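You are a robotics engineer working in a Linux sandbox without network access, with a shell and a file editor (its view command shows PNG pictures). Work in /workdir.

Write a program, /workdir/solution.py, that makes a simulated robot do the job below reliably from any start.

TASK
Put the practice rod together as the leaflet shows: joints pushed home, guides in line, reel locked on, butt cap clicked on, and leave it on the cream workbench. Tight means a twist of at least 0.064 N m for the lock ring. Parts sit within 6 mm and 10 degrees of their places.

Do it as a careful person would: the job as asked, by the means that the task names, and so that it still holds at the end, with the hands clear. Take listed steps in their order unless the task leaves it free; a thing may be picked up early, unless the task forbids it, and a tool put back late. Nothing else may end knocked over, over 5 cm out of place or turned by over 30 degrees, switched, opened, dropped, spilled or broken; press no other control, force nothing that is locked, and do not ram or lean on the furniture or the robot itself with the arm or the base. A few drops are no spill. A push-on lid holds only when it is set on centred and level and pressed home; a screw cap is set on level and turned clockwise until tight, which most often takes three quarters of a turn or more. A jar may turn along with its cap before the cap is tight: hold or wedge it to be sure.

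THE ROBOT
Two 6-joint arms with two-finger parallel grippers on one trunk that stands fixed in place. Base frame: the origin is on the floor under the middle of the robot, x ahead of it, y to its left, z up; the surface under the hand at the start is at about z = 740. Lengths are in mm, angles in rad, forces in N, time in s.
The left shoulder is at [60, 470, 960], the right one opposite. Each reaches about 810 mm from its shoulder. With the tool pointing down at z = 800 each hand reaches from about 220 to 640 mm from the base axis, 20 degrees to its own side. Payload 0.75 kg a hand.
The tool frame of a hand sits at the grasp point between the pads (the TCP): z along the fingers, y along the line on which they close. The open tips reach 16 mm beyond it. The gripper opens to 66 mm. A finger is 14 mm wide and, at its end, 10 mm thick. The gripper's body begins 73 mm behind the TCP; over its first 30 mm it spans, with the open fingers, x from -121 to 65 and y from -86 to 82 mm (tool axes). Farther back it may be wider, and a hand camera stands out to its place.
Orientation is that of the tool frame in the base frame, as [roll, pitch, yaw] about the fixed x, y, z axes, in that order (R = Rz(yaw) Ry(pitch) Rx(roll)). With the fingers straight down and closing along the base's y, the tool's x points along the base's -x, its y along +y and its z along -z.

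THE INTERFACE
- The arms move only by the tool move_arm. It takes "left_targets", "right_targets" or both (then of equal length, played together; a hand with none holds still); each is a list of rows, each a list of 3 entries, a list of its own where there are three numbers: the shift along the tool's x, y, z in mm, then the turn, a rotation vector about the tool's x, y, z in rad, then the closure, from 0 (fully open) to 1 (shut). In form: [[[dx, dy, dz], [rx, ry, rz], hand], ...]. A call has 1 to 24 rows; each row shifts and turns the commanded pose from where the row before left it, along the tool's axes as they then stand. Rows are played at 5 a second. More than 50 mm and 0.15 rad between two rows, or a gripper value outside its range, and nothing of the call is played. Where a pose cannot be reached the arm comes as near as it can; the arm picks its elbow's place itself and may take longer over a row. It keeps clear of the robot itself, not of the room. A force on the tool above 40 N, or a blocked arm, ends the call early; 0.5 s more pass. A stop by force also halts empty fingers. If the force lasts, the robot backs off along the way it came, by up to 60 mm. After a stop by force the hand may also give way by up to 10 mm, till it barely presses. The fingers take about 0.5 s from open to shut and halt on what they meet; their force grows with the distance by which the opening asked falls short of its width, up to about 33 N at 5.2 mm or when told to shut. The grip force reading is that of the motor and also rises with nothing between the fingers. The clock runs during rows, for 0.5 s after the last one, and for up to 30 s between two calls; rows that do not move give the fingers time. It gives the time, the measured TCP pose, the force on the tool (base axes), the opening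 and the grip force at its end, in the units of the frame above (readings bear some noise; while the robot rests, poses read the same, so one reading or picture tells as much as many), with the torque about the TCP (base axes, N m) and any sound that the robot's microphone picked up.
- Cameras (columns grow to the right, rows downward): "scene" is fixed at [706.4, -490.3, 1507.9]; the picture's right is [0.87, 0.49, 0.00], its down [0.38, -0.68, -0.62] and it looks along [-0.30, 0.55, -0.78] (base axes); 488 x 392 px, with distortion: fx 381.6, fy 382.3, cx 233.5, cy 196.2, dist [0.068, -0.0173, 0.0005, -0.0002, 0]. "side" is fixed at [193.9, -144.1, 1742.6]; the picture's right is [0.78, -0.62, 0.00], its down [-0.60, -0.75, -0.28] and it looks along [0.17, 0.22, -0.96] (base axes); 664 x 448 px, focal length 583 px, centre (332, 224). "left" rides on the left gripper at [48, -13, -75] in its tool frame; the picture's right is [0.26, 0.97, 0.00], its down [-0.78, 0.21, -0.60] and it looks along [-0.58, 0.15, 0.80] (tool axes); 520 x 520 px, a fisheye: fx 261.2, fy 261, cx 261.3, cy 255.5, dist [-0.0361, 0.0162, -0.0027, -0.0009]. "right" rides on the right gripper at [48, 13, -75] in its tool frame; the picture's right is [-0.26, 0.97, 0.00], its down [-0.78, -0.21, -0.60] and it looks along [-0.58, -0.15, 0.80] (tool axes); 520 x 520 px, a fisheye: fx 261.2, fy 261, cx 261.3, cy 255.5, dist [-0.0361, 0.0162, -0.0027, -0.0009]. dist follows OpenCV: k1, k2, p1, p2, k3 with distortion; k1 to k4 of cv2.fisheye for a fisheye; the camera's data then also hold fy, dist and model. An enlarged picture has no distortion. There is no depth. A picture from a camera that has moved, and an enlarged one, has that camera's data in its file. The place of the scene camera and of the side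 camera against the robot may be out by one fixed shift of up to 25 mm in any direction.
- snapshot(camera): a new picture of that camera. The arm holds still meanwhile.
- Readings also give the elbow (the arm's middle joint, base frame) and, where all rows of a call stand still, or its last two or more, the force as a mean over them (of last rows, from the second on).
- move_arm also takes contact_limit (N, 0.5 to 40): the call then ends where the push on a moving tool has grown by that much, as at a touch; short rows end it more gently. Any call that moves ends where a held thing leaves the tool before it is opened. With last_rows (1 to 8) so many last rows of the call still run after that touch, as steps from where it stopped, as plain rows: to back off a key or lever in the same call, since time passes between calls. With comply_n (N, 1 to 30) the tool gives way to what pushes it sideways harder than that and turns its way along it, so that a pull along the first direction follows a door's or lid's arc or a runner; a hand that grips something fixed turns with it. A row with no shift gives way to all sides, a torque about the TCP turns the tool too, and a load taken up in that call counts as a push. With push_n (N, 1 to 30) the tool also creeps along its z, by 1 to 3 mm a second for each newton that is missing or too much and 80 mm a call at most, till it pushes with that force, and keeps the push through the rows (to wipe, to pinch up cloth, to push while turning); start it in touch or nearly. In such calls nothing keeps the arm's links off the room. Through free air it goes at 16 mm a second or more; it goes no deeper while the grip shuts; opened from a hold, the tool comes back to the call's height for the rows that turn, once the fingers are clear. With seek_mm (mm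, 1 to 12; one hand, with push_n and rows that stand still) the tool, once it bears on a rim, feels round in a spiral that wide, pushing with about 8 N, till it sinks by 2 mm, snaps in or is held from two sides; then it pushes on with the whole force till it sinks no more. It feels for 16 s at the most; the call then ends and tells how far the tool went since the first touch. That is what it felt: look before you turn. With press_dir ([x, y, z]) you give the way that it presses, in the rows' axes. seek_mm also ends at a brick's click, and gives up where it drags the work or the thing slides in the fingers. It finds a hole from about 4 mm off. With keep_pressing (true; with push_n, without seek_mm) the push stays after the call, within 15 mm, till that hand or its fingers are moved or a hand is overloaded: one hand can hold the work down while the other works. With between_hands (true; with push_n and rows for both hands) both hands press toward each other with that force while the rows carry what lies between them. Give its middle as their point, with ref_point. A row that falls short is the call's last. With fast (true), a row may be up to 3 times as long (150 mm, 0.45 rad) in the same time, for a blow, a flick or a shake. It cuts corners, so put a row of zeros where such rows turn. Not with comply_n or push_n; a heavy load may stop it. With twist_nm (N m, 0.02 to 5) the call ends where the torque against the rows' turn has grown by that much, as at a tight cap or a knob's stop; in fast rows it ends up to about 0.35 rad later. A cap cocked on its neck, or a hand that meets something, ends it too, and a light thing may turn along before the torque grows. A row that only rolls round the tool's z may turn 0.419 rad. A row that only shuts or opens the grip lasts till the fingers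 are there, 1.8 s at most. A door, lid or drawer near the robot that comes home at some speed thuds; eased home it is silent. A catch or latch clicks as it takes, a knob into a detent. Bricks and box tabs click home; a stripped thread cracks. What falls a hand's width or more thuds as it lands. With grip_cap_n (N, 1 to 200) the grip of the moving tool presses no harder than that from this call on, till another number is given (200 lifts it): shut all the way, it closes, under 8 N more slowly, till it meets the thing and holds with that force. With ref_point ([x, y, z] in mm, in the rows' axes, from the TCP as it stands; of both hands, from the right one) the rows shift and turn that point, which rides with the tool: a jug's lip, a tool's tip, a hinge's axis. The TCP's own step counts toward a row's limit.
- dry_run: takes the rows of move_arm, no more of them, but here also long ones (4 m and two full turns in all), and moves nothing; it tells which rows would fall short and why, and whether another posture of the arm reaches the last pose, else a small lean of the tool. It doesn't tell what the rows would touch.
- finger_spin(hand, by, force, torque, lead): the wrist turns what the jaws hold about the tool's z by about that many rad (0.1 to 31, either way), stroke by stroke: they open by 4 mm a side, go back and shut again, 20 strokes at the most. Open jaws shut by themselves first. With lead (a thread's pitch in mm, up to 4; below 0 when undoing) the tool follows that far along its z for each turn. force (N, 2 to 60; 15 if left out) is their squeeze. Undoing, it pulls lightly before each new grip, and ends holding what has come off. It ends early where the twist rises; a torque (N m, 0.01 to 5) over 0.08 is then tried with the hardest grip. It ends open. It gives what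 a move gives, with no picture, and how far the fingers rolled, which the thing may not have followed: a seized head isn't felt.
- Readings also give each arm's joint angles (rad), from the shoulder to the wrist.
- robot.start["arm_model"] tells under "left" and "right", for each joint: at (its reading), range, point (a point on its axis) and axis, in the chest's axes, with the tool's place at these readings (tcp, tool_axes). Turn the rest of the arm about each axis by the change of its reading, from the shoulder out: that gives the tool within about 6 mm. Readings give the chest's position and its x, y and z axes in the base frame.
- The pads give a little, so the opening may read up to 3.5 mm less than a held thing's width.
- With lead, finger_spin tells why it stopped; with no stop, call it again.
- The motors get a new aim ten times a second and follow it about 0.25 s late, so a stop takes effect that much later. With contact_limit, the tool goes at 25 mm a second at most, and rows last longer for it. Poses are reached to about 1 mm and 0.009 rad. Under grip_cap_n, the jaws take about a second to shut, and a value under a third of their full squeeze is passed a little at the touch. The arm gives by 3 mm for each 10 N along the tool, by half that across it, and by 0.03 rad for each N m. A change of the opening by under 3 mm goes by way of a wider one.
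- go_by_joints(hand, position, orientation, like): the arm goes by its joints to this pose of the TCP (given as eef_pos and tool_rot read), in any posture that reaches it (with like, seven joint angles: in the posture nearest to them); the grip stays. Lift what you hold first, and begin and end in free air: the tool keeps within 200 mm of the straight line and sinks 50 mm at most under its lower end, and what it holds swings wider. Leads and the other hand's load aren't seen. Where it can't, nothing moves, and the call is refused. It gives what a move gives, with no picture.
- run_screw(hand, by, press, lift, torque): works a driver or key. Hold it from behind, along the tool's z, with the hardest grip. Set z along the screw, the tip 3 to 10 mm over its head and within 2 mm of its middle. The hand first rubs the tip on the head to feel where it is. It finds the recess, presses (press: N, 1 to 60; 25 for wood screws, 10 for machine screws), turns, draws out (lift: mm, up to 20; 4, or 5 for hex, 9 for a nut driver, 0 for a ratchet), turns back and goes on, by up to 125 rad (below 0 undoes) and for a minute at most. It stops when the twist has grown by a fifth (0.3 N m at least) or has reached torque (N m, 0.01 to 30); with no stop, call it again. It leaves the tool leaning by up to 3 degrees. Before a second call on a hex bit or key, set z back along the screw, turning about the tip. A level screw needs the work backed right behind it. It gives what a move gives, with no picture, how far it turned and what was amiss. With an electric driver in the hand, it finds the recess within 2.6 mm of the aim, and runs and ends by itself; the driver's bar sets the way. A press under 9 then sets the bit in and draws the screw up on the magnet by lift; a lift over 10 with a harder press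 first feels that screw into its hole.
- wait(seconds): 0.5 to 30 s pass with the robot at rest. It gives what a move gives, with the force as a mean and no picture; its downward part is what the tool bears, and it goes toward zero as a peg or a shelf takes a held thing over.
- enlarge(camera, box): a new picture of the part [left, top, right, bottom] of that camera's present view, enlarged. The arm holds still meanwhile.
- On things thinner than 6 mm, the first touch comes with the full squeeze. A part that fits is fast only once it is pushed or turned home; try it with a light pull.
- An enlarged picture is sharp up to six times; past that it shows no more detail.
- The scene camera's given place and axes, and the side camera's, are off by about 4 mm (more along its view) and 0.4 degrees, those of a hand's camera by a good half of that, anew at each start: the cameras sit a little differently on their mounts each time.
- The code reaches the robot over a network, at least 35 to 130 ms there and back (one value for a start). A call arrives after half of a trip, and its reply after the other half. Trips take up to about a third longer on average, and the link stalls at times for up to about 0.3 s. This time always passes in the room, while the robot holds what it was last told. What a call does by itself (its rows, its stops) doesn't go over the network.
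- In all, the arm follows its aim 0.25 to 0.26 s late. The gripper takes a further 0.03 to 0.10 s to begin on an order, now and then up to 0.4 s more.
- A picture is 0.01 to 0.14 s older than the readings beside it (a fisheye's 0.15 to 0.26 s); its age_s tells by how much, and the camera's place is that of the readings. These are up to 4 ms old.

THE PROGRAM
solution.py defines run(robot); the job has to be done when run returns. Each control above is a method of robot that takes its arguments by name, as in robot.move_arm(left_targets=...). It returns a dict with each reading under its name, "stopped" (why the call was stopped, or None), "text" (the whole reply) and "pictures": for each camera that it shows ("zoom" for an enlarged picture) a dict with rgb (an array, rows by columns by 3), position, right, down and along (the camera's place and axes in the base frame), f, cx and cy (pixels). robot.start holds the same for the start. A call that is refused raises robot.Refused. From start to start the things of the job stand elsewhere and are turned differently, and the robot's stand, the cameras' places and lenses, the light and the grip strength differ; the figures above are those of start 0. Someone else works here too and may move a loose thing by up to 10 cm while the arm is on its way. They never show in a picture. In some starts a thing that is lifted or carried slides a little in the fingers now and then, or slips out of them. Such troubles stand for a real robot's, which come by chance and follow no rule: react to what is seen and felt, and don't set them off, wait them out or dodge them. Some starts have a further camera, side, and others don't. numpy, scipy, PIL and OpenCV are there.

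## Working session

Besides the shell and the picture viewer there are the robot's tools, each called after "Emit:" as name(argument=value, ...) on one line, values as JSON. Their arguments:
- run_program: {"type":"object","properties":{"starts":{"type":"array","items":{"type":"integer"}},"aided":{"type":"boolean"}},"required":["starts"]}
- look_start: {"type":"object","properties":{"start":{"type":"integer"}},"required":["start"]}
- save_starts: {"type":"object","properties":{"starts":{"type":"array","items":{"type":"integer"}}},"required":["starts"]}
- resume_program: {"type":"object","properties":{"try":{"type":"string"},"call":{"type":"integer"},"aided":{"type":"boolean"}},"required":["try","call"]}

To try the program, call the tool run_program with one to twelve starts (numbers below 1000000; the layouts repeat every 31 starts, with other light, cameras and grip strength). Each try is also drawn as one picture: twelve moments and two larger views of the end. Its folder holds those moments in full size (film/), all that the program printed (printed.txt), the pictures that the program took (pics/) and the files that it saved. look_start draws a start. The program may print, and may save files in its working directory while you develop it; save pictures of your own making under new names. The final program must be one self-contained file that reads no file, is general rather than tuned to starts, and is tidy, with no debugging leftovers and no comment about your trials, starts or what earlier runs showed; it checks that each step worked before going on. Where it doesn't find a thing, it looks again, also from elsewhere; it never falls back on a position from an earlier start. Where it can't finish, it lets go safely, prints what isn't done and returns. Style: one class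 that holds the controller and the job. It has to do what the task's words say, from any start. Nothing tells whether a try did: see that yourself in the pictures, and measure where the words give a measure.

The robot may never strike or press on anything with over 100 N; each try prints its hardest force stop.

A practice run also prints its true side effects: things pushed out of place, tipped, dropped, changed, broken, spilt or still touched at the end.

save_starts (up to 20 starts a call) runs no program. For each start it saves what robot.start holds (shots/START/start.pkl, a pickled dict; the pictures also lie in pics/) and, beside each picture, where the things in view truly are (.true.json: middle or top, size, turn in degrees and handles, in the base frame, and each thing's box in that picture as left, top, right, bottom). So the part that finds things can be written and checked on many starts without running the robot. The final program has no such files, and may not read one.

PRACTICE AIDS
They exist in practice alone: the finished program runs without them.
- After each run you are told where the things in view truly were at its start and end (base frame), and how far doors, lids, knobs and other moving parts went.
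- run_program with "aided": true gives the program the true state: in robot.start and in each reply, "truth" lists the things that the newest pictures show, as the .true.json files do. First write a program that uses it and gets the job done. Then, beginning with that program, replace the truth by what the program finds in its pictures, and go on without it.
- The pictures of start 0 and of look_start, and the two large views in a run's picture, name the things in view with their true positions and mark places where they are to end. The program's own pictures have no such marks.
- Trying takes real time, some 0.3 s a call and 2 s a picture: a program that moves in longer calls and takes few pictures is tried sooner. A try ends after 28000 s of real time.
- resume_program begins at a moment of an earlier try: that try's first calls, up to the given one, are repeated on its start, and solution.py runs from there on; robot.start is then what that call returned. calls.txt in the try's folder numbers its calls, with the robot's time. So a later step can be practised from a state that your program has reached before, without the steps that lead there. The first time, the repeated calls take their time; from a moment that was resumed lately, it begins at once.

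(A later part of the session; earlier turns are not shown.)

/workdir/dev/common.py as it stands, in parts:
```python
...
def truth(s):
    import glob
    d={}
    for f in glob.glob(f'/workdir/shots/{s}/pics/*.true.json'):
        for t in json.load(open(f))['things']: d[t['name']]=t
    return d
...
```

```bash
cd /workdir; cat dev/mk.sh dev/dbg.py dev/e15.py dev/e18.py dev/e22.py; echo ------; cat dev/fake.py dev/fakestub.py; echo -----; cat dev/d.py dev/V.py dev/sub.py
```

```text
#!/bin/bash
cd /workdir; cat src/[a-m]_*.py dev/dbg.py > solution.py
if [ -n "$2" ]; then echo "CK='$(cat $2)'" >> solution.py; else echo "CK=None" >> solution.py; fi
cat $(for f in ${1//,/ }; do echo dev/$f; done) >> solution.py; python3 -c "import ast;ast.parse(open('/workdir/solution.py').read())"


import pickle, os
np.set_printoptions(precision=2,suppress=True,linewidth=200)
S6=np.array([1,1,1,1/DEG,1/DEG,1/DEG]); _N=[0]; ME=[None]
def _draw(view,shape,T,screens=(),step=2.,im=None,col=(255,0,255)):
    if im is None: im=view.rgb.astype(np.uint8).copy()
    e,k=marks(view,shape,T,screens,step)
    for u in project(view,at(T,e[:,:3])): cv2.circle(im,tuple(int(round(x*16)) for x in u),12,col,-1,cv2.LINE_AA,4)
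    return im
def dump(n,o): pickle.dump(o,open(n+'.pkl','wb'))
def log(*a,view=None,shape=None,T=None,more=(),quiet=False):
    t=''
    if view is not None:
        im=view.rgb.astype(np.uint8).copy()
        for sh,TT in ([(shape,T)] if shape is not None else [])+list(more): im=_draw(view,sh,TT,ME[0].screens() if ME[0] else (),im=im)
        _N[0]+=1; t='[%d]'%_N[0]; cv2.imwrite('d%03d.jpg'%_N[0],im[...,::-1],[1,92])
        pickle.dump(dict(rgb=view.rgb.astype(np.uint8),T=view.T,model=view.model,dist=view.dist,f=view.f,c=view.c,fitT=T,more=[m[1] for m in more],tag=a[:3],
                         tools={h:ME[0].tool(h) for h in HANDS},width=dict(ME[0].width)),open('d%03d.pkl'%_N[0],'wb'))
    if not a: return
    with open('log.txt','a') as f: print('%6.1f'%ME[0].reply['clock'],t,*[('%.2f'%x if isinstance(x,(float,np.floating)) else x) for x in a],file=f)
SLOT={'yellow':(-68,1,'R'),'blue':(-34,1,'D'),'red':(0,1,'L'),'white':(34,-1,'L'),'green':(68,-1,'R')}
def slot(n):
    v,d,g=SLOT[n]; x=X*d; left=np.cross(Z,-x); z={'L':left,'R':-left,'D':-Z}[g]
    return pose(axes_xz(x,z),[-100*d,v,0])
def restT(t): return pose(rot(Z*np.radians(t['yaw'])),[*t['centre'][:2],764])
def TR(r): return {t['name']:t for t in r['truth']}
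def state(b,tag,hs=HANDS):
    r=b.reply
    for h in hs: log(tag,h,'p',b.tool(h)[:3,3],'lag',(b.aim[h]-b.joints[h])*1e3,'F',r[h+'_force'],'w',r[h+'_width'],r[h+'_grasp_force'],r['stopped'] or '',r.get('sound',''))
def overview(b,cam='side',P=(380,0,900),half=110):
    v=make_view(b.lens[cam]); u=project(v,np.array(P,float)); H,W=v.rgb.shape[:2]; hh=half*H/W
    u=np.clip(u,[half,hh],[W-half,H-hh])
    p=b.robot.enlarge(camera=cam,box=[float(x) for x in(u[0]-half,u[1]-hh,u[0]+half,u[1]+hh)])['pictures']['zoom']; log('overview',view=make_view(p))
import base64, zlib
class Count:
    def __init__(s,r,n=0): s.r=r; s.n=n; s.start=r.start; s.Refused=r.Refused
    def __getattr__(s,k):
        f=getattr(s.r,k)
        def g(**kw):
            s.n+=1; o=f(**kw)
            with open('texts.txt','a') as t: print(s.n,k,{a:b for a,b in kw.items() if 'targets' not in a},'\n'.join(l for l in o['text'].split('\n') if not l.startswith(('left_','right_','chest','truth')))[:400].replace('\n',' | '),file=t)
            return o
        return g
def ckpt(b,name,**extra):
    d={k:v for k,v in b.__dict__.items() if k not in('robot','reply','lens')}
    d['reply0']={k:v for k,v in b.reply.items() if k not in('pictures','truth')}
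    d['lens']={c:{**p,'rgb':np.zeros_like(p['rgb'])} for c,p in b.lens.items()}
    open(f'ck_{name}_{b.robot.n}.b64','w').write(base64.b64encode(zlib.compress(pickle.dumps((d,extra,b.robot.n)))).decode()); log('CKPT',name,b.robot.n)
def begin(robot):
    if CK:
        d,extra,n=pickle.loads(zlib.decompress(base64.b64decode(CK)))
        b=RodBuilder.__new__(RodBuilder); b.__dict__.update(d); b.__dict__.setdefault('fitted',{}); b.robot=Count(robot,n); b.room.edge=b.t0['cream workbench']['top'][0]-340 if hasattr(b,'t0') and not hasattr(b.room,'edge') else b.room.edge; b.reply=b.__dict__.get('reply0',{'clock':0}); ('left_width' in robot.start) and b.note(robot.start); ME[0]=b; b.__dict__.setdefault('plan',{h:b.angles(h) for h in HANDS}); return b,Bag(**extra)
    b=RodBuilder(Count(robot)); ME[0]=b; return b,None
_W={}
def watch(b):
    r=b.reply
    for h in HANDS:
        if b.held[h] and b.closure[h]==1:
            w,f=r[h+'_width'],r[h+'_grasp_force']
            if f<14: log('TROUBLE',h,b.held[h].name,'w',w,'f',f)
    if 'heard' in r['text']: log('SOUND',r.get('heard'),[l for l in r['text'].split('\n') if 'heard' in l])
def truthlog(b,*names):
    t=TR(b.robot.snapshot(camera='scene')) 
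    for n,v in t.items():
        if any(k in n for k in names): log('TRUTH',n,v.get('centre'),v.get('yaw'),v.get('size'))

def run(robot):
    import traceback
    try: main(robot)
    except Exception as e:
        log('CRASH',traceback.format_exc()); print('CRASH',repr(e)[:100])
        if 'Fake' in type(robot).__name__: raise
def buttT(t):
    a=np.radians(t['yaw']); x=heading(a)
    if x[1]>0: x=-x
    z=np.cross(Z,-x)
    return pose(axes_xz(x,z),np.array([*t['centre'][:2],766])-138.5*x-0.5*z)
def calibrate(b,robot):
    t=TR(robot.start); w=t['cream workbench']; yc=w.get('top',w.get('centre'))[1]; b.room=Bag(edge=w['top'][0]-340,back=t['cork-gripped butt section']['centre'][0]+40,left=yc+700,right=yc-700)
    b.move({h:b.reach(h,PARK[h]) for h in HANDS},step=30)
    for h in HANDS: log(h,b.find_mount(h),b.mount[h][:3,3])
    ALL=sum([placed(section(n),slot(n)) for n in SLOT],[])
    R0=b.find_offsets(ALL,restT(t['section rest']))
    b.place={n:R0@slot(n) for n in SLOT}; b.place['butt']=buttT(t['cork-gripped butt section']); b.t0=t
    ckpt(b,'cal')
def joints(b):
    ROLL={'red':206,'yellow':156,'green':134,'blue':206}
    for i,n in enumerate(SECTIONS):
        if i<len(b.rod)-(b.held['right'] is None): continue
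        b.pick('left',n)
        if i: b.join('right')
        if n=='white': break
        b.hand_over('left',n,155,ROLL[n]); ckpt(b,'over_'+n)
    ckpt(b,'white')
    b.hand_over('left','blue',60,197)
    b.hand_over('right','white',155,190); ckpt(b,'over_white')
    b.pick('right','butt')
    b.join('left'); ckpt(b,'butt')
def lying(t):
    r=t['small fly reel']; pv=[v for k,v in t.items() if 'spool' in k][0]['pivot']; d=np.subtract(r['centre'][:2],pv[:2]); z=-heading(np.arctan2(d[1],d[0]))
    return pose(np.column_stack([np.cross(Z,z),Z,z]),np.array([*pv[:2],757])-HUB[2]*z)
def places(b):
    t=b.t0; b.place['reel']=lying(t)
    for n,k in (('ring','lock ring'),('cap','butt cap')): b.place[n]=pose(axes_xz(Z,X),[*t[k]['centre'][:2],740])
def fittings(b):
    for n,f in (('reel',b.fit_reel),('ring',b.fit_ring),('cap',b.fit_cap)):
        if n in b.fitted: continue
        if not b.held['right']: b.pick('right',n); ckpt(b,n+'up')
        f(); ckpt(b,n+'on')
def main(robot):
    b,k=begin(robot)
    if not k: calibrate(b,robot)
    places(b)
    if not b.held['left']:
        b.rod=['butt']
        b.pick('right','butt')
        b.hand_over('right','butt',135,-45,15); ckpt(b,'cork')
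    fittings(b)
def lane(b):
    t=b.t0; w=t['cream workbench']; c=w.get('top',w.get('centre')); e=c[0]-340
    p=np.array([e+110,c[1]-400,756.]); tip=np.array([e+15,p[1]+980,744.])
    R=axes_xz(unit(p-tip),-X); return pose(R,p-100*R[:,0])
def near(b):
    for i,n in enumerate(('reel','ring','cap')):
        if best_grip('right',n,b.place[n]) is None: raise Setback('far '+n)
def main(robot):
    b,k=begin(robot)
    if not k: calibrate(b,robot)
    places(b)
    if 'butt' not in b.rod: joints(b)
    if not b.held['left'] and not b.fitted:
        b.hand_over('right','butt',max(135,at(inv(b.held['right'].H),PAD)[0]+40),-45,15); ckpt(b,'cork')
    fittings(b)
    if b.held['left']: b.hand_over('left','butt',at(inv(b.held['left'].H),PAD)[0]-55,90,4,-1); ckpt(b,'last')
    b.lay_down(lane(b))
    b.travel('right',b.reach('right',PARK['right'],1))
------
"""kinematic dry run of solution.py: python3 fake.py START.. (vision stubbed)"""
import sys,os,time,pickle,json,glob
os.environ['OMP_NUM_THREADS']='1'
src=open('/workdir/solution.py').read(); exec(src)
from common import load,truth
D='/tmp/fk%s'%sys.argv[1]; os.makedirs(D,exist_ok=True); os.chdir(D)
class Fake:
    Refused=KeyError
    def __init__(s,n):
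        s.start=dict(load(n)); s.start['truth']=[dict(v,name=k) for k,v in truth(n).items()]; s.q={}; s.w={h:66. for h in HANDS}; s.t=0; s.calls=0
        for h in HANDS: s.q[h]=np.array(s.start[h+'_joint angles'])[[0,1,3,4,5,6]]*s.sg(h)
    def sg(s,h): return np.array([-SIDE[h],1,1,-SIDE[h],1,-SIDE[h]])
    def out(s):
        r=dict(stopped=None,text='',clock=s.t); s.calls+=1
        for h in HANDS: r.update({h+'_joint angles':np.insert(s.q[h]*s.sg(h),2,0),h+'_width':s.w[h],h+'_grasp_force':32,h+'_force':[0,0,0],h+'_moment':[0,0,0]})
        return r
    def move_arm(s,**k):
        for h in HANDS:
            rows=k.get(h+'_targets',[])
            T=forward(h,s.q[h])
            for d,r,c in rows:
                assert norm(np.array(d))<=50 and norm(np.array(r))<=(.15 if any(d) or any(r[:2]) else .419),(d,r)
                T=T@pose(rot(r),d); s.w[h]=max(4,66*(1-c))
                Q=[q for q in (posture(h,T,-.21,b) for b in (1,-1)) if q is not None]; assert Q,(h,T)
                s.q[h]=min(Q,key=lambda q:norm(q-s.q[h]))
            if rows: n=len(rows)
        s.t+=n*.2+.6; return s.out()
    def go_by_joints(s,hand,like,**k): s.q[hand]=np.delete(like,2)*s.sg(hand); s.t+=2; return s.out()
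    def wait(s,**k): return s.out()
    def enlarge(s,camera,box): return dict(text='',pictures={'zoom':s.start['pictures'][camera]})
    def finger_spin(s,hand,**k): s.w[hand]=36; return s.out()
    def snapshot(s,camera): s.calls+=1; return dict(text='',pictures=s.start['pictures'],truth=s.start['truth'])
def stub():
    R=RodBuilder
    R.find_mount=lambda s,h:True
    def fo(s,shape,T,views=6):
        for h in HANDS:
            for q in s.sight_poses(h,T[:3,3],views): s.travel(h,q)
            s.travel(h,PARK[h])
        return T
    R.find_offsets=fo
    R.see=lambda s,hand,name,T,*a,**k:T
    R.relate=lambda *a,**k:{h:None for h in HANDS}
    globals()['find_dot']=lambda *a:np.zeros(2)
    _i=R.__init__
    def init(s,r): _i(s,r); s.lag={h:np.zeros((2,6)) for h in HANDS}
    R.__init__=init
stub()
if os.path.exists('/workdir/dev/fakestub.py'): exec(open('/workdir/dev/fakestub.py').read())
for n in map(int,sys.argv[1:]):
    if os.path.exists('log.txt'): os.remove('log.txt')
    f=Fake(n); t=time.time()
    try: run(f); r='ok'
    except Setback as e: r=repr(e)
    L=open('log.txt').read().split('\n')
    print(n,r,'sim %.0f calls %d cpu %.0f'%(f.t,f.calls,time.time()-t),'stages',' '.join('%.0f'%float(l.split()[2]) for l in L if ' stage ' in l),'park',sum('making way' in l for l in L),'bent',sum(' bent ' in l for l in L),'vias',sum(int(l.split()[3])-2 for l in L if ' travel ' in l),flush=True)
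RodBuilder.sight_ring=lambda s,d=1:inv(s.skew)@s.carried('left')@s.fitted['ring']
_t=RodBuilder.turn_ring
RodBuilder.turn_ring=lambda s,by,step:_t(s,by,step) or s.fitted['ring'][0,3]<=LOCKED
RodBuilder.heard_click=lambda s:True
-----
import sys,glob,cv2,numpy as np
from common import sheet
runs=sorted(glob.glob('/workdir/runs/*')); r=runs[int(sys.argv[1])] if sys.argv[1][0]=='-' else glob.glob('/workdir/runs/'+sys.argv[1]+'*')[0]
cols=int(sys.argv[2]); sc=float(sys.argv[3]); idx=[]; ims=[]
for a in sys.argv[4:]:
    if '-' in a: x,y=a.split('-'); idx+=range(int(x),int(y)+1)
    else: idx.append(int(a))
for i in idx:
    im=cv2.imread(f"{r}/d{i:03d}.jpg") if glob.glob(f"{r}/d{i:03d}.jpg") else None
    if im is None: continue
    im=cv2.resize(im[...,::-1],None,fx=sc,fy=sc,interpolation=cv2.INTER_AREA if sc<1 else cv2.INTER_CUBIC); cv2.putText(im,str(i),(5,20),0,.7,(0,255,255),2); ims.append(im)
sheet(ims,cols,'/workdir/v/s1.png')
import sys,pickle,glob,json,time
from PIL import Image
for f in ('a_geom','b_parts','c_vis','d_arm'): exec(open(f'/workdir/src/{f}.py').read())
np.set_printoptions(precision=2,suppress=True,linewidth=200)
from common import load,truth,sheet,pic,CAM
def draw(view,shape,T,screens=(),step=2.,sc=1,im=None,col=(255,0,255),gam=1):
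    if im is None: im=cv2.resize((255*(view.rgb/255)**gam).astype(np.uint8),None,fx=sc,fy=sc,interpolation=cv2.INTER_CUBIC)
    e,k=marks(view,shape,T,screens,step)
    for u in project(view,at(T,e[:,:3])): cv2.circle(im,tuple(int(round(x*16)) for x in (u+.5)*sc-.5),14,col,-1,cv2.LINE_AA,4)
    return im
def crop(im,view,shape,T,sc=1,m=20):
    e,k=marks(view,shape,T,(),2.); u=project(view,at(T,e[:,:3]))*sc
    a=np.maximum(u.min(0)-m,0).astype(int); b=(u.max(0)+m).astype(int); return im[a[1]:b[1],a[0]:b[0]]
def lab(im,t): im=np.ascontiguousarray(im); cv2.putText(im,t,(4,14),0,.5,(0,0,0),3); cv2.putText(im,t,(4,14),0,.5,(0,255,255),1); return im
import lib0
MOUNT={'left':pose(CAM['left'][:3,:3],[48,-13,-75.3]),'right':pose(CAM['right'][:3,:3],[48,13,-75.3])}
def calib(pics,h,w=66.):
    r=fit([make_view(p,MOUNT[h]) for p in pics],finger_outline(w),np.eye(4),shift(MOUNT[h][:3,3]),(2.5,1.8,2.8,.2,.2,.2))
    return inv(r.T)@MOUNT[h],r
# rest frame -> section pose
SLOT={'yellow':(-68,1,'R'),'blue':(-34,1,'D'),'red':(0,1,'L'),'white':(34,-1,'L'),'green':(68,-1,'R')}
def slot(n):
    v,d,g=SLOT[n]; x=X*d; left=np.cross(Z,-x); z={'L':left,'R':-left,'D':-Z}[g]
    return pose(axes_xz(x,z),[-100*d,v,0])
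def moved(shape,T):
    out=[]
    for s in shape:
        if s.kind=='lathe': out.append(lathe(s.parts,s.rims,T@s.T))
        elif s.kind=='wire': out.append(wire(at(T,s.points),s.gauge))
    return out
def restT(t): return pose(rot(Z*np.radians(t['yaw'])),[*t['centre'][:2],764])
def log(*a,**k): print(*a)
def dview(run,i):
    d=pickle.load(open(glob.glob(f'/workdir/runs/{run}*/d{i:03d}.pkl')[0],'rb'))
    return Bag(rgb=d['rgb'].astype(np.float32),T=d['T'],model=d['model'],dist=d['dist'],f=d['f'],c=d['c'],maps={}),d
def sub(f,a,b,n=1):
    f='/workdir/'+f; s=open(f).read(); assert s.count(a)>=1,(f,a); open(f,'w').write(s.replace(a,b,n))
def cut(f,a,b,new):
    """replace from the start of a up to the start of b (b=None: end)"""
    f='/workdir/'+f; s=open(f).read(); i=s.index(a); j=len(s) if b is None else s.index(b,i+1); open(f,'w').write(s[:i]+new+s[j:])
```

```bash
cd /workdir; cat dev/t34.py dev/t35.py dev/t36.py; nproc; free -g | head -2
```

```text
exec(open('V.py').read())
NAMES={'rest':('section rest',24),'butt':('cork-gripped butt section',26),'reel':('small fly reel',24),'ring':('lock ring',9),'cap':('butt cap',11),
 **{n:(n+'-banded rod section',24) for n in SECTIONS}}
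for name in sys.argv[1:]:
  out=[]; t=time.time()
  for n in range(31):
    st=load(n)
    for h in ('left','right'):
        tr={t['name']:t for t in json.load(open(glob.glob(f'/workdir/shots/{n}/pics/*_{h}.true.json')[0]))['things']}
        key,z=NAMES[name]
        if 'box' not in tr.get(key,{}): continue
        b=np.array([v for k,v in tr[key].items() if 'box' in k][0],float); v=make_view(st['pictures'][h])
        if name not in('ring','cap','reel') and (n+len(h))%2: continue
        S=scan(v,name,z); c=(b[:2]+b[2:])/2
        ok=[norm(project(v,T[:3,3])-c)<max(7,.25*norm(b[2:]-b[:2])) for s,T in S]
        k=ok.index(True) if any(ok) else -1
        out.append((k,S[k][0] if k>=0 else 0,max([s for (s,T),o in zip(S,ok) if not o]+[0]),n,h[0]))
  A=np.array([o[:3] for o in out]); print(name,'n',len(A),'rank',[(A[:,0]==k).sum() for k in (0,1,2,-1)],'true',np.percentile(A[A[:,0]>=0,1],[5,25,50,90]),'false',np.percentile(A[:,2],[50,90,100]),'%.1fs'%((time.time()-t)/len(A)),'miss',' '.join('%d%s'%o[3:] for o in out if o[0]<0),flush=True)
exec(open('V.py').read())
exec(open('t34.py').read().split('\n',1)[1].split('for name in sys')[0])
ims=[]
for a in sys.argv[1:]:
    name,s=a.split(':'); n=int(s[:-1]); h={'l':'left','r':'right'}[s[-1]]; st=load(n); key,z=NAMES[name]
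    tr={t['name']:t for t in json.load(open(glob.glob(f'/workdir/shots/{n}/pics/*_{h}.true.json')[0]))['things']}
    v=make_view(st['pictures'][h]); im=v.rgb.astype(np.uint8).copy(); b=tr[key]['box']; cv2.rectangle(im,b[:2],b[2:],(0,255,0),1)
    for s,T in scan(v,name,z):
        u=project(v,T[:3,3]).astype(int); cv2.circle(im,tuple(u),12,(255,0,255),1); cv2.putText(im,'%.2f'%s,tuple(u+12),0,.5,(255,0,255),1)
    ims.append(lab(cv2.resize(im,None,fx=.62,fy=.62,interpolation=cv2.INTER_AREA),a))
sheet(ims,4,'/workdir/v/s1.png')
exec(open('V.py').read())
print(truth(3)['leaflet']); print(truth(3)['grip rest']); print(truth(3)['section rest'])
for n in range(31):
    t=truth(n)
    if 'leaflet' not in t: continue
    L=t['leaflet']; c=np.array(L['centre'],float); a=heading(np.radians(L['yaw'])); a*=np.sign(a[1]); nrm=np.cross(a,Z); s=sorted(L['size'])
    ends=[c-nrm*62+k*a*s[2]/2 for k in(-1,1)]
    g=lambda k:np.array(t[k]['centre']) if k in t else np.full(3,np.nan)
    b=g('cork-gripped butt section'); m=max([g(k) for k in ('lock ring','butt cap','small fly reel')],key=lambda p:p[0])
    print(n,'foot',ends[0][:2].round(),ends[1][:2].round(),'butt',b[:2],'min-butt',round(min(e[0] for e in ends)-b[0]),'far',m[:2],'d',round((c-nrm*62-m)@nrm),'rest',g('section rest')[:2])
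2
               total        used        free      shared  buff/cache   available
Mem:               3           0           3           0           0           3
```

View /workdir/start0/pics/000_side.png

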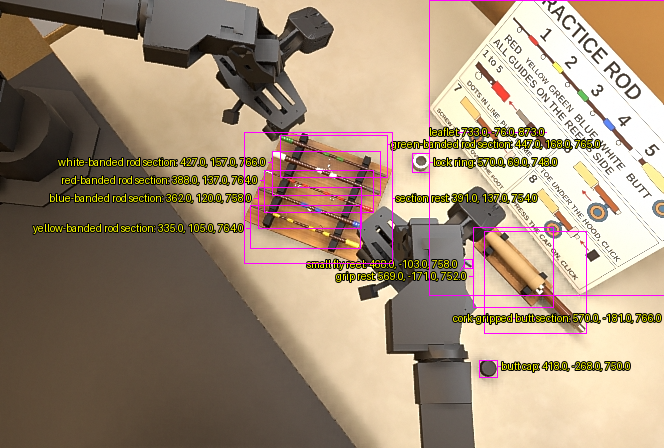

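```bash
cd /workdir; ls runs | tail -8; ls runs/039_start5 | grep -v '^d[0-9]' | tr '\n' ' '; grep -E 'stage|CKPT' runs/039_start5/log.txt | cut -c1-170; tail -3 runs/039_start5/texts.txt | cut -c1-300; cat dev/common.py
```

```text
037_start8
038_start4
039_start11
039_start22
039_start3
039_start4
039_start5
039_start8
cal.pkl calls.txt ck_butt_330.b64 ck_cal_34.b64 ck_capon_599.b64 ck_capup_577.b64 ck_cork_346.b64 ck_last_615.b64 ck_over_blue_228.b64 ck_over_green_160.b64 ck_over_red_57.b64 ck_over_white_294.b64 ck_over_yellow_108.b64 ck_reelon_430.b64 ck_reelup_361.b64 ck_ringon_566.b64 ck_ringup_441.b64 ck_white_264.b64 film film.png log.txt pics printed.txt solution.py texts.txt   89.5  CKPT cal 34
 101.8  stage 1.83 [-0.41  0.07  0.19  0.29  0.08  1.88  0.17] [-0.59  0.78  1.15 -1.55  1.58 -1.16] [ 0.54  0.69  1.3   1.32  1.39 -2.  ]
 126.7  CKPT over_red 57
 142.1  stage 2.76 [-0.08  0.27  1.91 -0.89  0.19 -0.49  0.39] [-1.15  0.62  1.96  2.56  1.36  0.17] [ 1.12  0.3   1.28  2.25 -0.73 -2.06]
 174.3  stage 0.75 [-0.28  0.18  0.15 -0.55  0.14 -0.48 -0.08] [-1.09  0.53  1.95  2.67  1.32  0.21] [ 0.69  0.34  1.93  1.91  0.74 -2.17]
 193.2  CKPT over_yellow 108
 214.0  stage 2.13 [ 0.22 -0.54  1.54 -0.42 -0.26 -0.54 -0.16] [-1.15  0.73  1.68 -0.66 -1.23 -2.71] [ 0.57  0.25  1.58  1.52  0.93 -1.66]
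 245.1  stage 0.58 [-0.3  -0.63  0.19 -0.22 -0.35 -0.5   0.05] [-1.17  0.58  1.7  -0.62 -1.12 -2.63] [ 0.46  0.53  1.75  1.58  1.27 -2.24]
 261.4  CKPT over_green 160
 284.5  stage 2.23 [-0.52 -0.09  1.53 -0.12 -0.6  -0.55 -0.09] [-0.6   0.85  1.33  1.42 -1.58  2.06] [ 0.6   0.42  1.37  1.53  1.27 -1.79]
 327.4  stage 0.98 [-0.05 -0.27 -0.11  0.05 -0.07 -0.57  0.19] [-0.61  0.76  1.09  1.7  -1.4   1.82] [ 1.09  0.34  2.13  0.64 -0.74 -0.39]
 348.8  CKPT over_blue 228
 370.9  stage 3.97 [-0.48  0.39  1.53  0.34 -0.7  -1.24  0.4 ] [-0.53  0.89  1.29 -1.7   1.73 -0.99] [ 0.65  0.54  1.15  1.48  1.32 -1.8 ]
 403.3  CKPT white 264
 403.3  stage 2.17 [-1.3   0.71  1.61 -0.41 -1.02 -1.18  0.13] [-0.55  0.79  1.46 -1.64  1.88 -1.13] [ 0.61  0.48  1.16  1.54  1.43 -1.66]
 417.2  stage 3.90 [-0.22  0.5   0.66 -0.09 -0.48 -0.26 -0.  ] [-1.36  0.88  1.26  1.28  1.57 -2.06] [ 1.25  0.42  1.12  1.94 -1.09 -1.69]
 454.9  CKPT over_white 294
 477.7  stage 4.72 [ 0.23  0.12  2.8   0.46  0.29 -0.15 -0.1 ] [-1.25  0.54  0.88  1.37  1.38 -1.47] [0.65 0.64 1.65 2.32 1.31 0.52]
 507.6  CKPT butt 330
 507.6  stage 1.62 [-0.46  0.14  0.7   0.11  0.66 -0.13 -0.02] [-0.51  0.69  1.31  1.71 -1.5  -1.06] [0.78 0.43 1.87 2.47 1.1  0.43]
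 537.1  CKPT cork 346
 561.6  CKPT reelup 361
 561.6  stage 1.49 [ 0.2  -0.28 -0.16  0.37  0.18  2.95  0.02] [-0.62  0.65  1.19  1.74 -1.25 -1.28] [ 0.63  0.68  2.04 -0.96 -1.51 -1.77]
 630.7  CKPT reelon 430
 649.2  CKPT ringup 441
 649.2  stage 6.15 [ 0.54 -0.21  0.45  0.02 -0.15 -1.12 -0.25] [-1.11  0.34  1.89 -1.14 -1.07 -0.44] [ 0.39  0.71  1.82  2.05  1.64 -1.4 ]
 822.7  CKPT ringon 566
 841.1  CKPT capup 577
 841.1  stage 1.49 [ 0.61  1.13  0.34  0.29 -0.05 -1.33  0.48] [-0.99  0.14  2.22 -1.01 -1.04 -0.63] [ 0.54  0.81  1.55  2.13  1.48 -2.35]
 871.6  CKPT capon 599
 871.6  stage 6.36 [-1.86 -0.46  0.65  0.48  0.5  -0.52 -0.13] [-0.83  0.43  1.88  1.02 -0.97 -0.57] [0.59 0.9  0.83 1.44 2.02 1.42]
 902.8  CKPT last 615
625 move_arm {} clock: 924.6 | right joints allow a turn about the tool's z of: [1.222, -4.712]
626 snapshot {'camera': 'right'} taken
627 move_arm {} clock: 929.0 | right joints allow a turn about the tool's z of: [2.618, -3.316]
import pickle, json, numpy as np, cv2
from PIL import Image
def load(s): return pickle.load(open(f'/workdir/shots/{s}/start.pkl','rb'))
def truth(s):
    import glob
    d={}
    for f in glob.glob(f'/workdir/shots/{s}/pics/*.true.json'):
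        for t in json.load(open(f))['things']: d[t['name']]=t
    return d
def sheet(imgs,cols,path,size=None):
    if size is None: size=(max(i.shape[1] for i in imgs),max(i.shape[0] for i in imgs))
    rows=(len(imgs)+cols-1)//cols
    o=np.zeros((rows*size[1],cols*size[0],3),np.uint8)
    for k,i in enumerate(imgs):
        i=i[:size[1],:size[0]]
        o[k//cols*size[1]:k//cols*size[1]+i.shape[0],k%cols*size[0]:k%cols*size[0]+i.shape[1]]=i
    Image.fromarray(o).save(path)
import glob
from lib0 import *
def pic(run,i):
    f=glob.glob(f'/workdir/runs/{run}*/pics/{i:03d}_*.png')[0]
    p=json.load(open(f[:-4]+'.json')); p['rgb']=np.array(Image.open(f).convert('RGB')); return p
def ortho(ps,c,u,v,ur,vr,s):
    U,V=np.meshgrid(np.arange(ur[0],ur[1],1/s),np.arange(vr[1],vr[0],-1/s))
    P=c+U[...,None]*u+V[...,None]*v; out=np.zeros(U.shape+(3,),np.uint8); best=np.zeros(U.shape)
    for p in ps:
        q=proj(p,P.reshape(-1,3)).reshape(U.shape+(2,)).astype(np.float32); H,W=p['rgb'].shape[:2]
        m=np.minimum(np.minimum(q[...,0],W-q[...,0]),np.minimum(q[...,1],H-q[...,1]))
        im=cv2.remap(p['rgb'],q[...,0],q[...,1],cv2.INTER_CUBIC); k=m>best; out[k]=im[k]; best[k]=m[k]
    return out
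def ticks(im,ur,vr,s,d=10):
    im=im.copy()
    for a in range(int(np.ceil(ur[0]/d))*d,int(ur[1]),d):
        x=int(round((a-ur[0])*s)); cv2.line(im,(x,0),(x,8),(255,0,255),1); cv2.putText(im,str(a),(x-10,20),0,.4,(255,0,255),1)
    for a in range(int(np.ceil(vr[0]/d))*d,int(vr[1]),d):
        y=int(round((vr[1]-a)*s)); cv2.line(im,(0,y),(8,y),(255,0,255),1); cv2.putText(im,str(a),(10,y+4),0,.4,(255,0,255),1)
    return im
CAM={'left':pose(rv([-0.5441,-0.4184,1.2642]),[47.6,-12.7,-74.0]),'right':pose(rv([-0.4489,-0.582,1.7593]),[47.8,12.3,-76.6])}
def rays(p,uv):
    uv=np.atleast_2d(uv).astype(float); x=(uv-[p['cx'],p['cy']])/[p['f'],p.get('fy',p['f'])]
    if p.get('model')=='fisheye':
        d=np.linalg.norm(x,axis=1); t=d.copy(); k=p['dist']
        for i in range(8): t=d/(1+k[0]*t**2+k[1]*t**4+k[2]*t**6+k[3]*t**8)
        return np.column_stack([x/d[:,None]*np.sin(t)[:,None],np.cos(t)])
    return np.column_stack([x,np.ones(len(x))])
```

```bash
cd /workdir/dev; cat t31.py; python3 - <<'E'
from common import *
for n in (0,3,7,12,20):
    t=truth(n); print(n,{k:v for k,v in t['cream workbench'].items() if k!='box'},t.get('grip rest'))
E
ls ../runs/039_start5/pics | head -8
```

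```text
exec(open('V.py').read()); HAND=1
import re
def samples(run):
    L=open(f'/workdir/runs/{run}/log.txt').read().split('\n'); out=[]
    for f in sorted(glob.glob(f'/workdir/runs/{run}/d*.pkl')):
        d=pickle.load(open(f,'rb'))
        if d['tag']==() and d['more'] : out.append(int(f[-7:-4]))
    return out
def ends(run):
    L=open(f'/workdir/runs/{run}/log.txt').read().split('\n'); out=[]; last=0; name='ring'; k=0
    for l in L:
        m=re.search(r'\[(\d+)\] ',l[:14])
        if m: last=int(m.group(1))
        if 'capup' in l: name='cap'
        if ' relate ' in l: last+= 1 if l.count(',')==1 else 2; pend=last
        if '   end ' in l: out.append((pend,name))
    return out
if __name__=='__main__':
  ims=[]; rng=np.random.default_rng(0)
  for run in sys.argv[2:]:
    for i,name in ends(run):
        if name!=sys.argv[1]: continue
        v,d=dview(run,i); T0=d['more'][0]; Tp=d['fitT']
        tool=v.T@inv(MOUNT['right'])
        ring=placed(SHAPES['ring'],shift(244.5,0,0))*(name=='cap'); reel=placed(SHAPES['reel'],SEATED)
        scr=[(tool,fingers(d['width']['right'])),(Tp,SHAPES[name])]
        res={}
        for tag,sh,sc in (('A',SHAPES['butt']+reel+ring,scr),('B',SHAPES['butt'][:1]+ring,scr+[(T0,reel)])):
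            R=[]
            for k in range(5):
                fr=T0@shift(270,0,0); T=nudger(fr,(1.5,1.5,1.5,.5,.5,.5))(rng.standard_normal((1,6)))[0]@T0
                f=first_good(fit(v,sh,T,fr,np.array([1,1,1,.4,.4,.4])*w,sc,1.2) for w in (1.5,3))
                R.append((f.edges,at(inv(T0)@f.T,270*X)-270*X,f.T))
            P=np.array([r[1] for r in R]); res[tag]=(np.median([r[0] for r in R]),np.median(P,0),P.std(0),max(R,key=lambda r:r[0])[2])
        print(run[:3]+run[9:],i,*['%s %.2f %s sd %s'%(t,r[0],r[1].round(1),r[2].round(1)) for t,r in res.items()],flush=True)
        ims.append(lab(cv2.resize(draw(v,SHAPES['butt'][:1]+ring,res['B'][3],scr,1.2),None,fx=.5,fy=.5,interpolation=cv2.INTER_AREA),f'{run[9:]} {i}'))
  sheet(ims,5,'/workdir/v/s1.png')
0 {'name': 'cream workbench', 'top': [525.0, -20.0, 740.0], 'size': [1420.0, 680.0], 'yaw': -90.0} {'name': 'grip rest', 'centre': [569.0, -171.0, 752.0], 'size': [140.0, 52.0, 24.0], 'yaw': -88.0, 'tilt': 0, 'foot_top_z': [740.0, 764.0], 'box': [2, 194, 23, 208]}
3 {'name': 'cream workbench', 'top': [575.0, 30.0, 740.0], 'size': [1420.0, 680.0], 'yaw': -90.0} {'name': 'grip rest', 'centre': [575.0, -187.0, 752.0], 'size': [140.0, 52.0, 24.0], 'yaw': -86.0, 'tilt': 0, 'foot_top_z': [740.0, 764.0]}
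7 {'name': 'cream workbench', 'top': [575.0, -70.0, 740.0], 'size': [1420.0, 680.0], 'yaw': -90.0} {'name': 'grip rest', 'centre': [543.0, -317.0, 752.0], 'size': [140.0, 52.0, 24.0], 'yaw': -93.0, 'tilt': 0, 'foot_top_z': [740.0, 764.0], 'box': [-24, 198, -14, 211]}
12 {'name': 'cream workbench', 'top': [625.0, 80.0, 740.0], 'size': [1420.0, 680.0], 'yaw': -90.0} None
20 {'name': 'cream workbench', 'top': [675.0, 30.0, 740.0], 'size': [1420.0, 680.0], 'yaw': -90.0} {'name': 'grip rest', 'centre': [688.0, -148.0, 752.0], 'size': [140.0, 52.0, 24.0], 'yaw': -91.0, 'tilt': 0, 'foot_top_z': [740.0, 764.0]}
000_left.json
000_left.png
000_right.json
000_right.png
000_scene.json
000_scene.png
000_side.json
000_side.png
```

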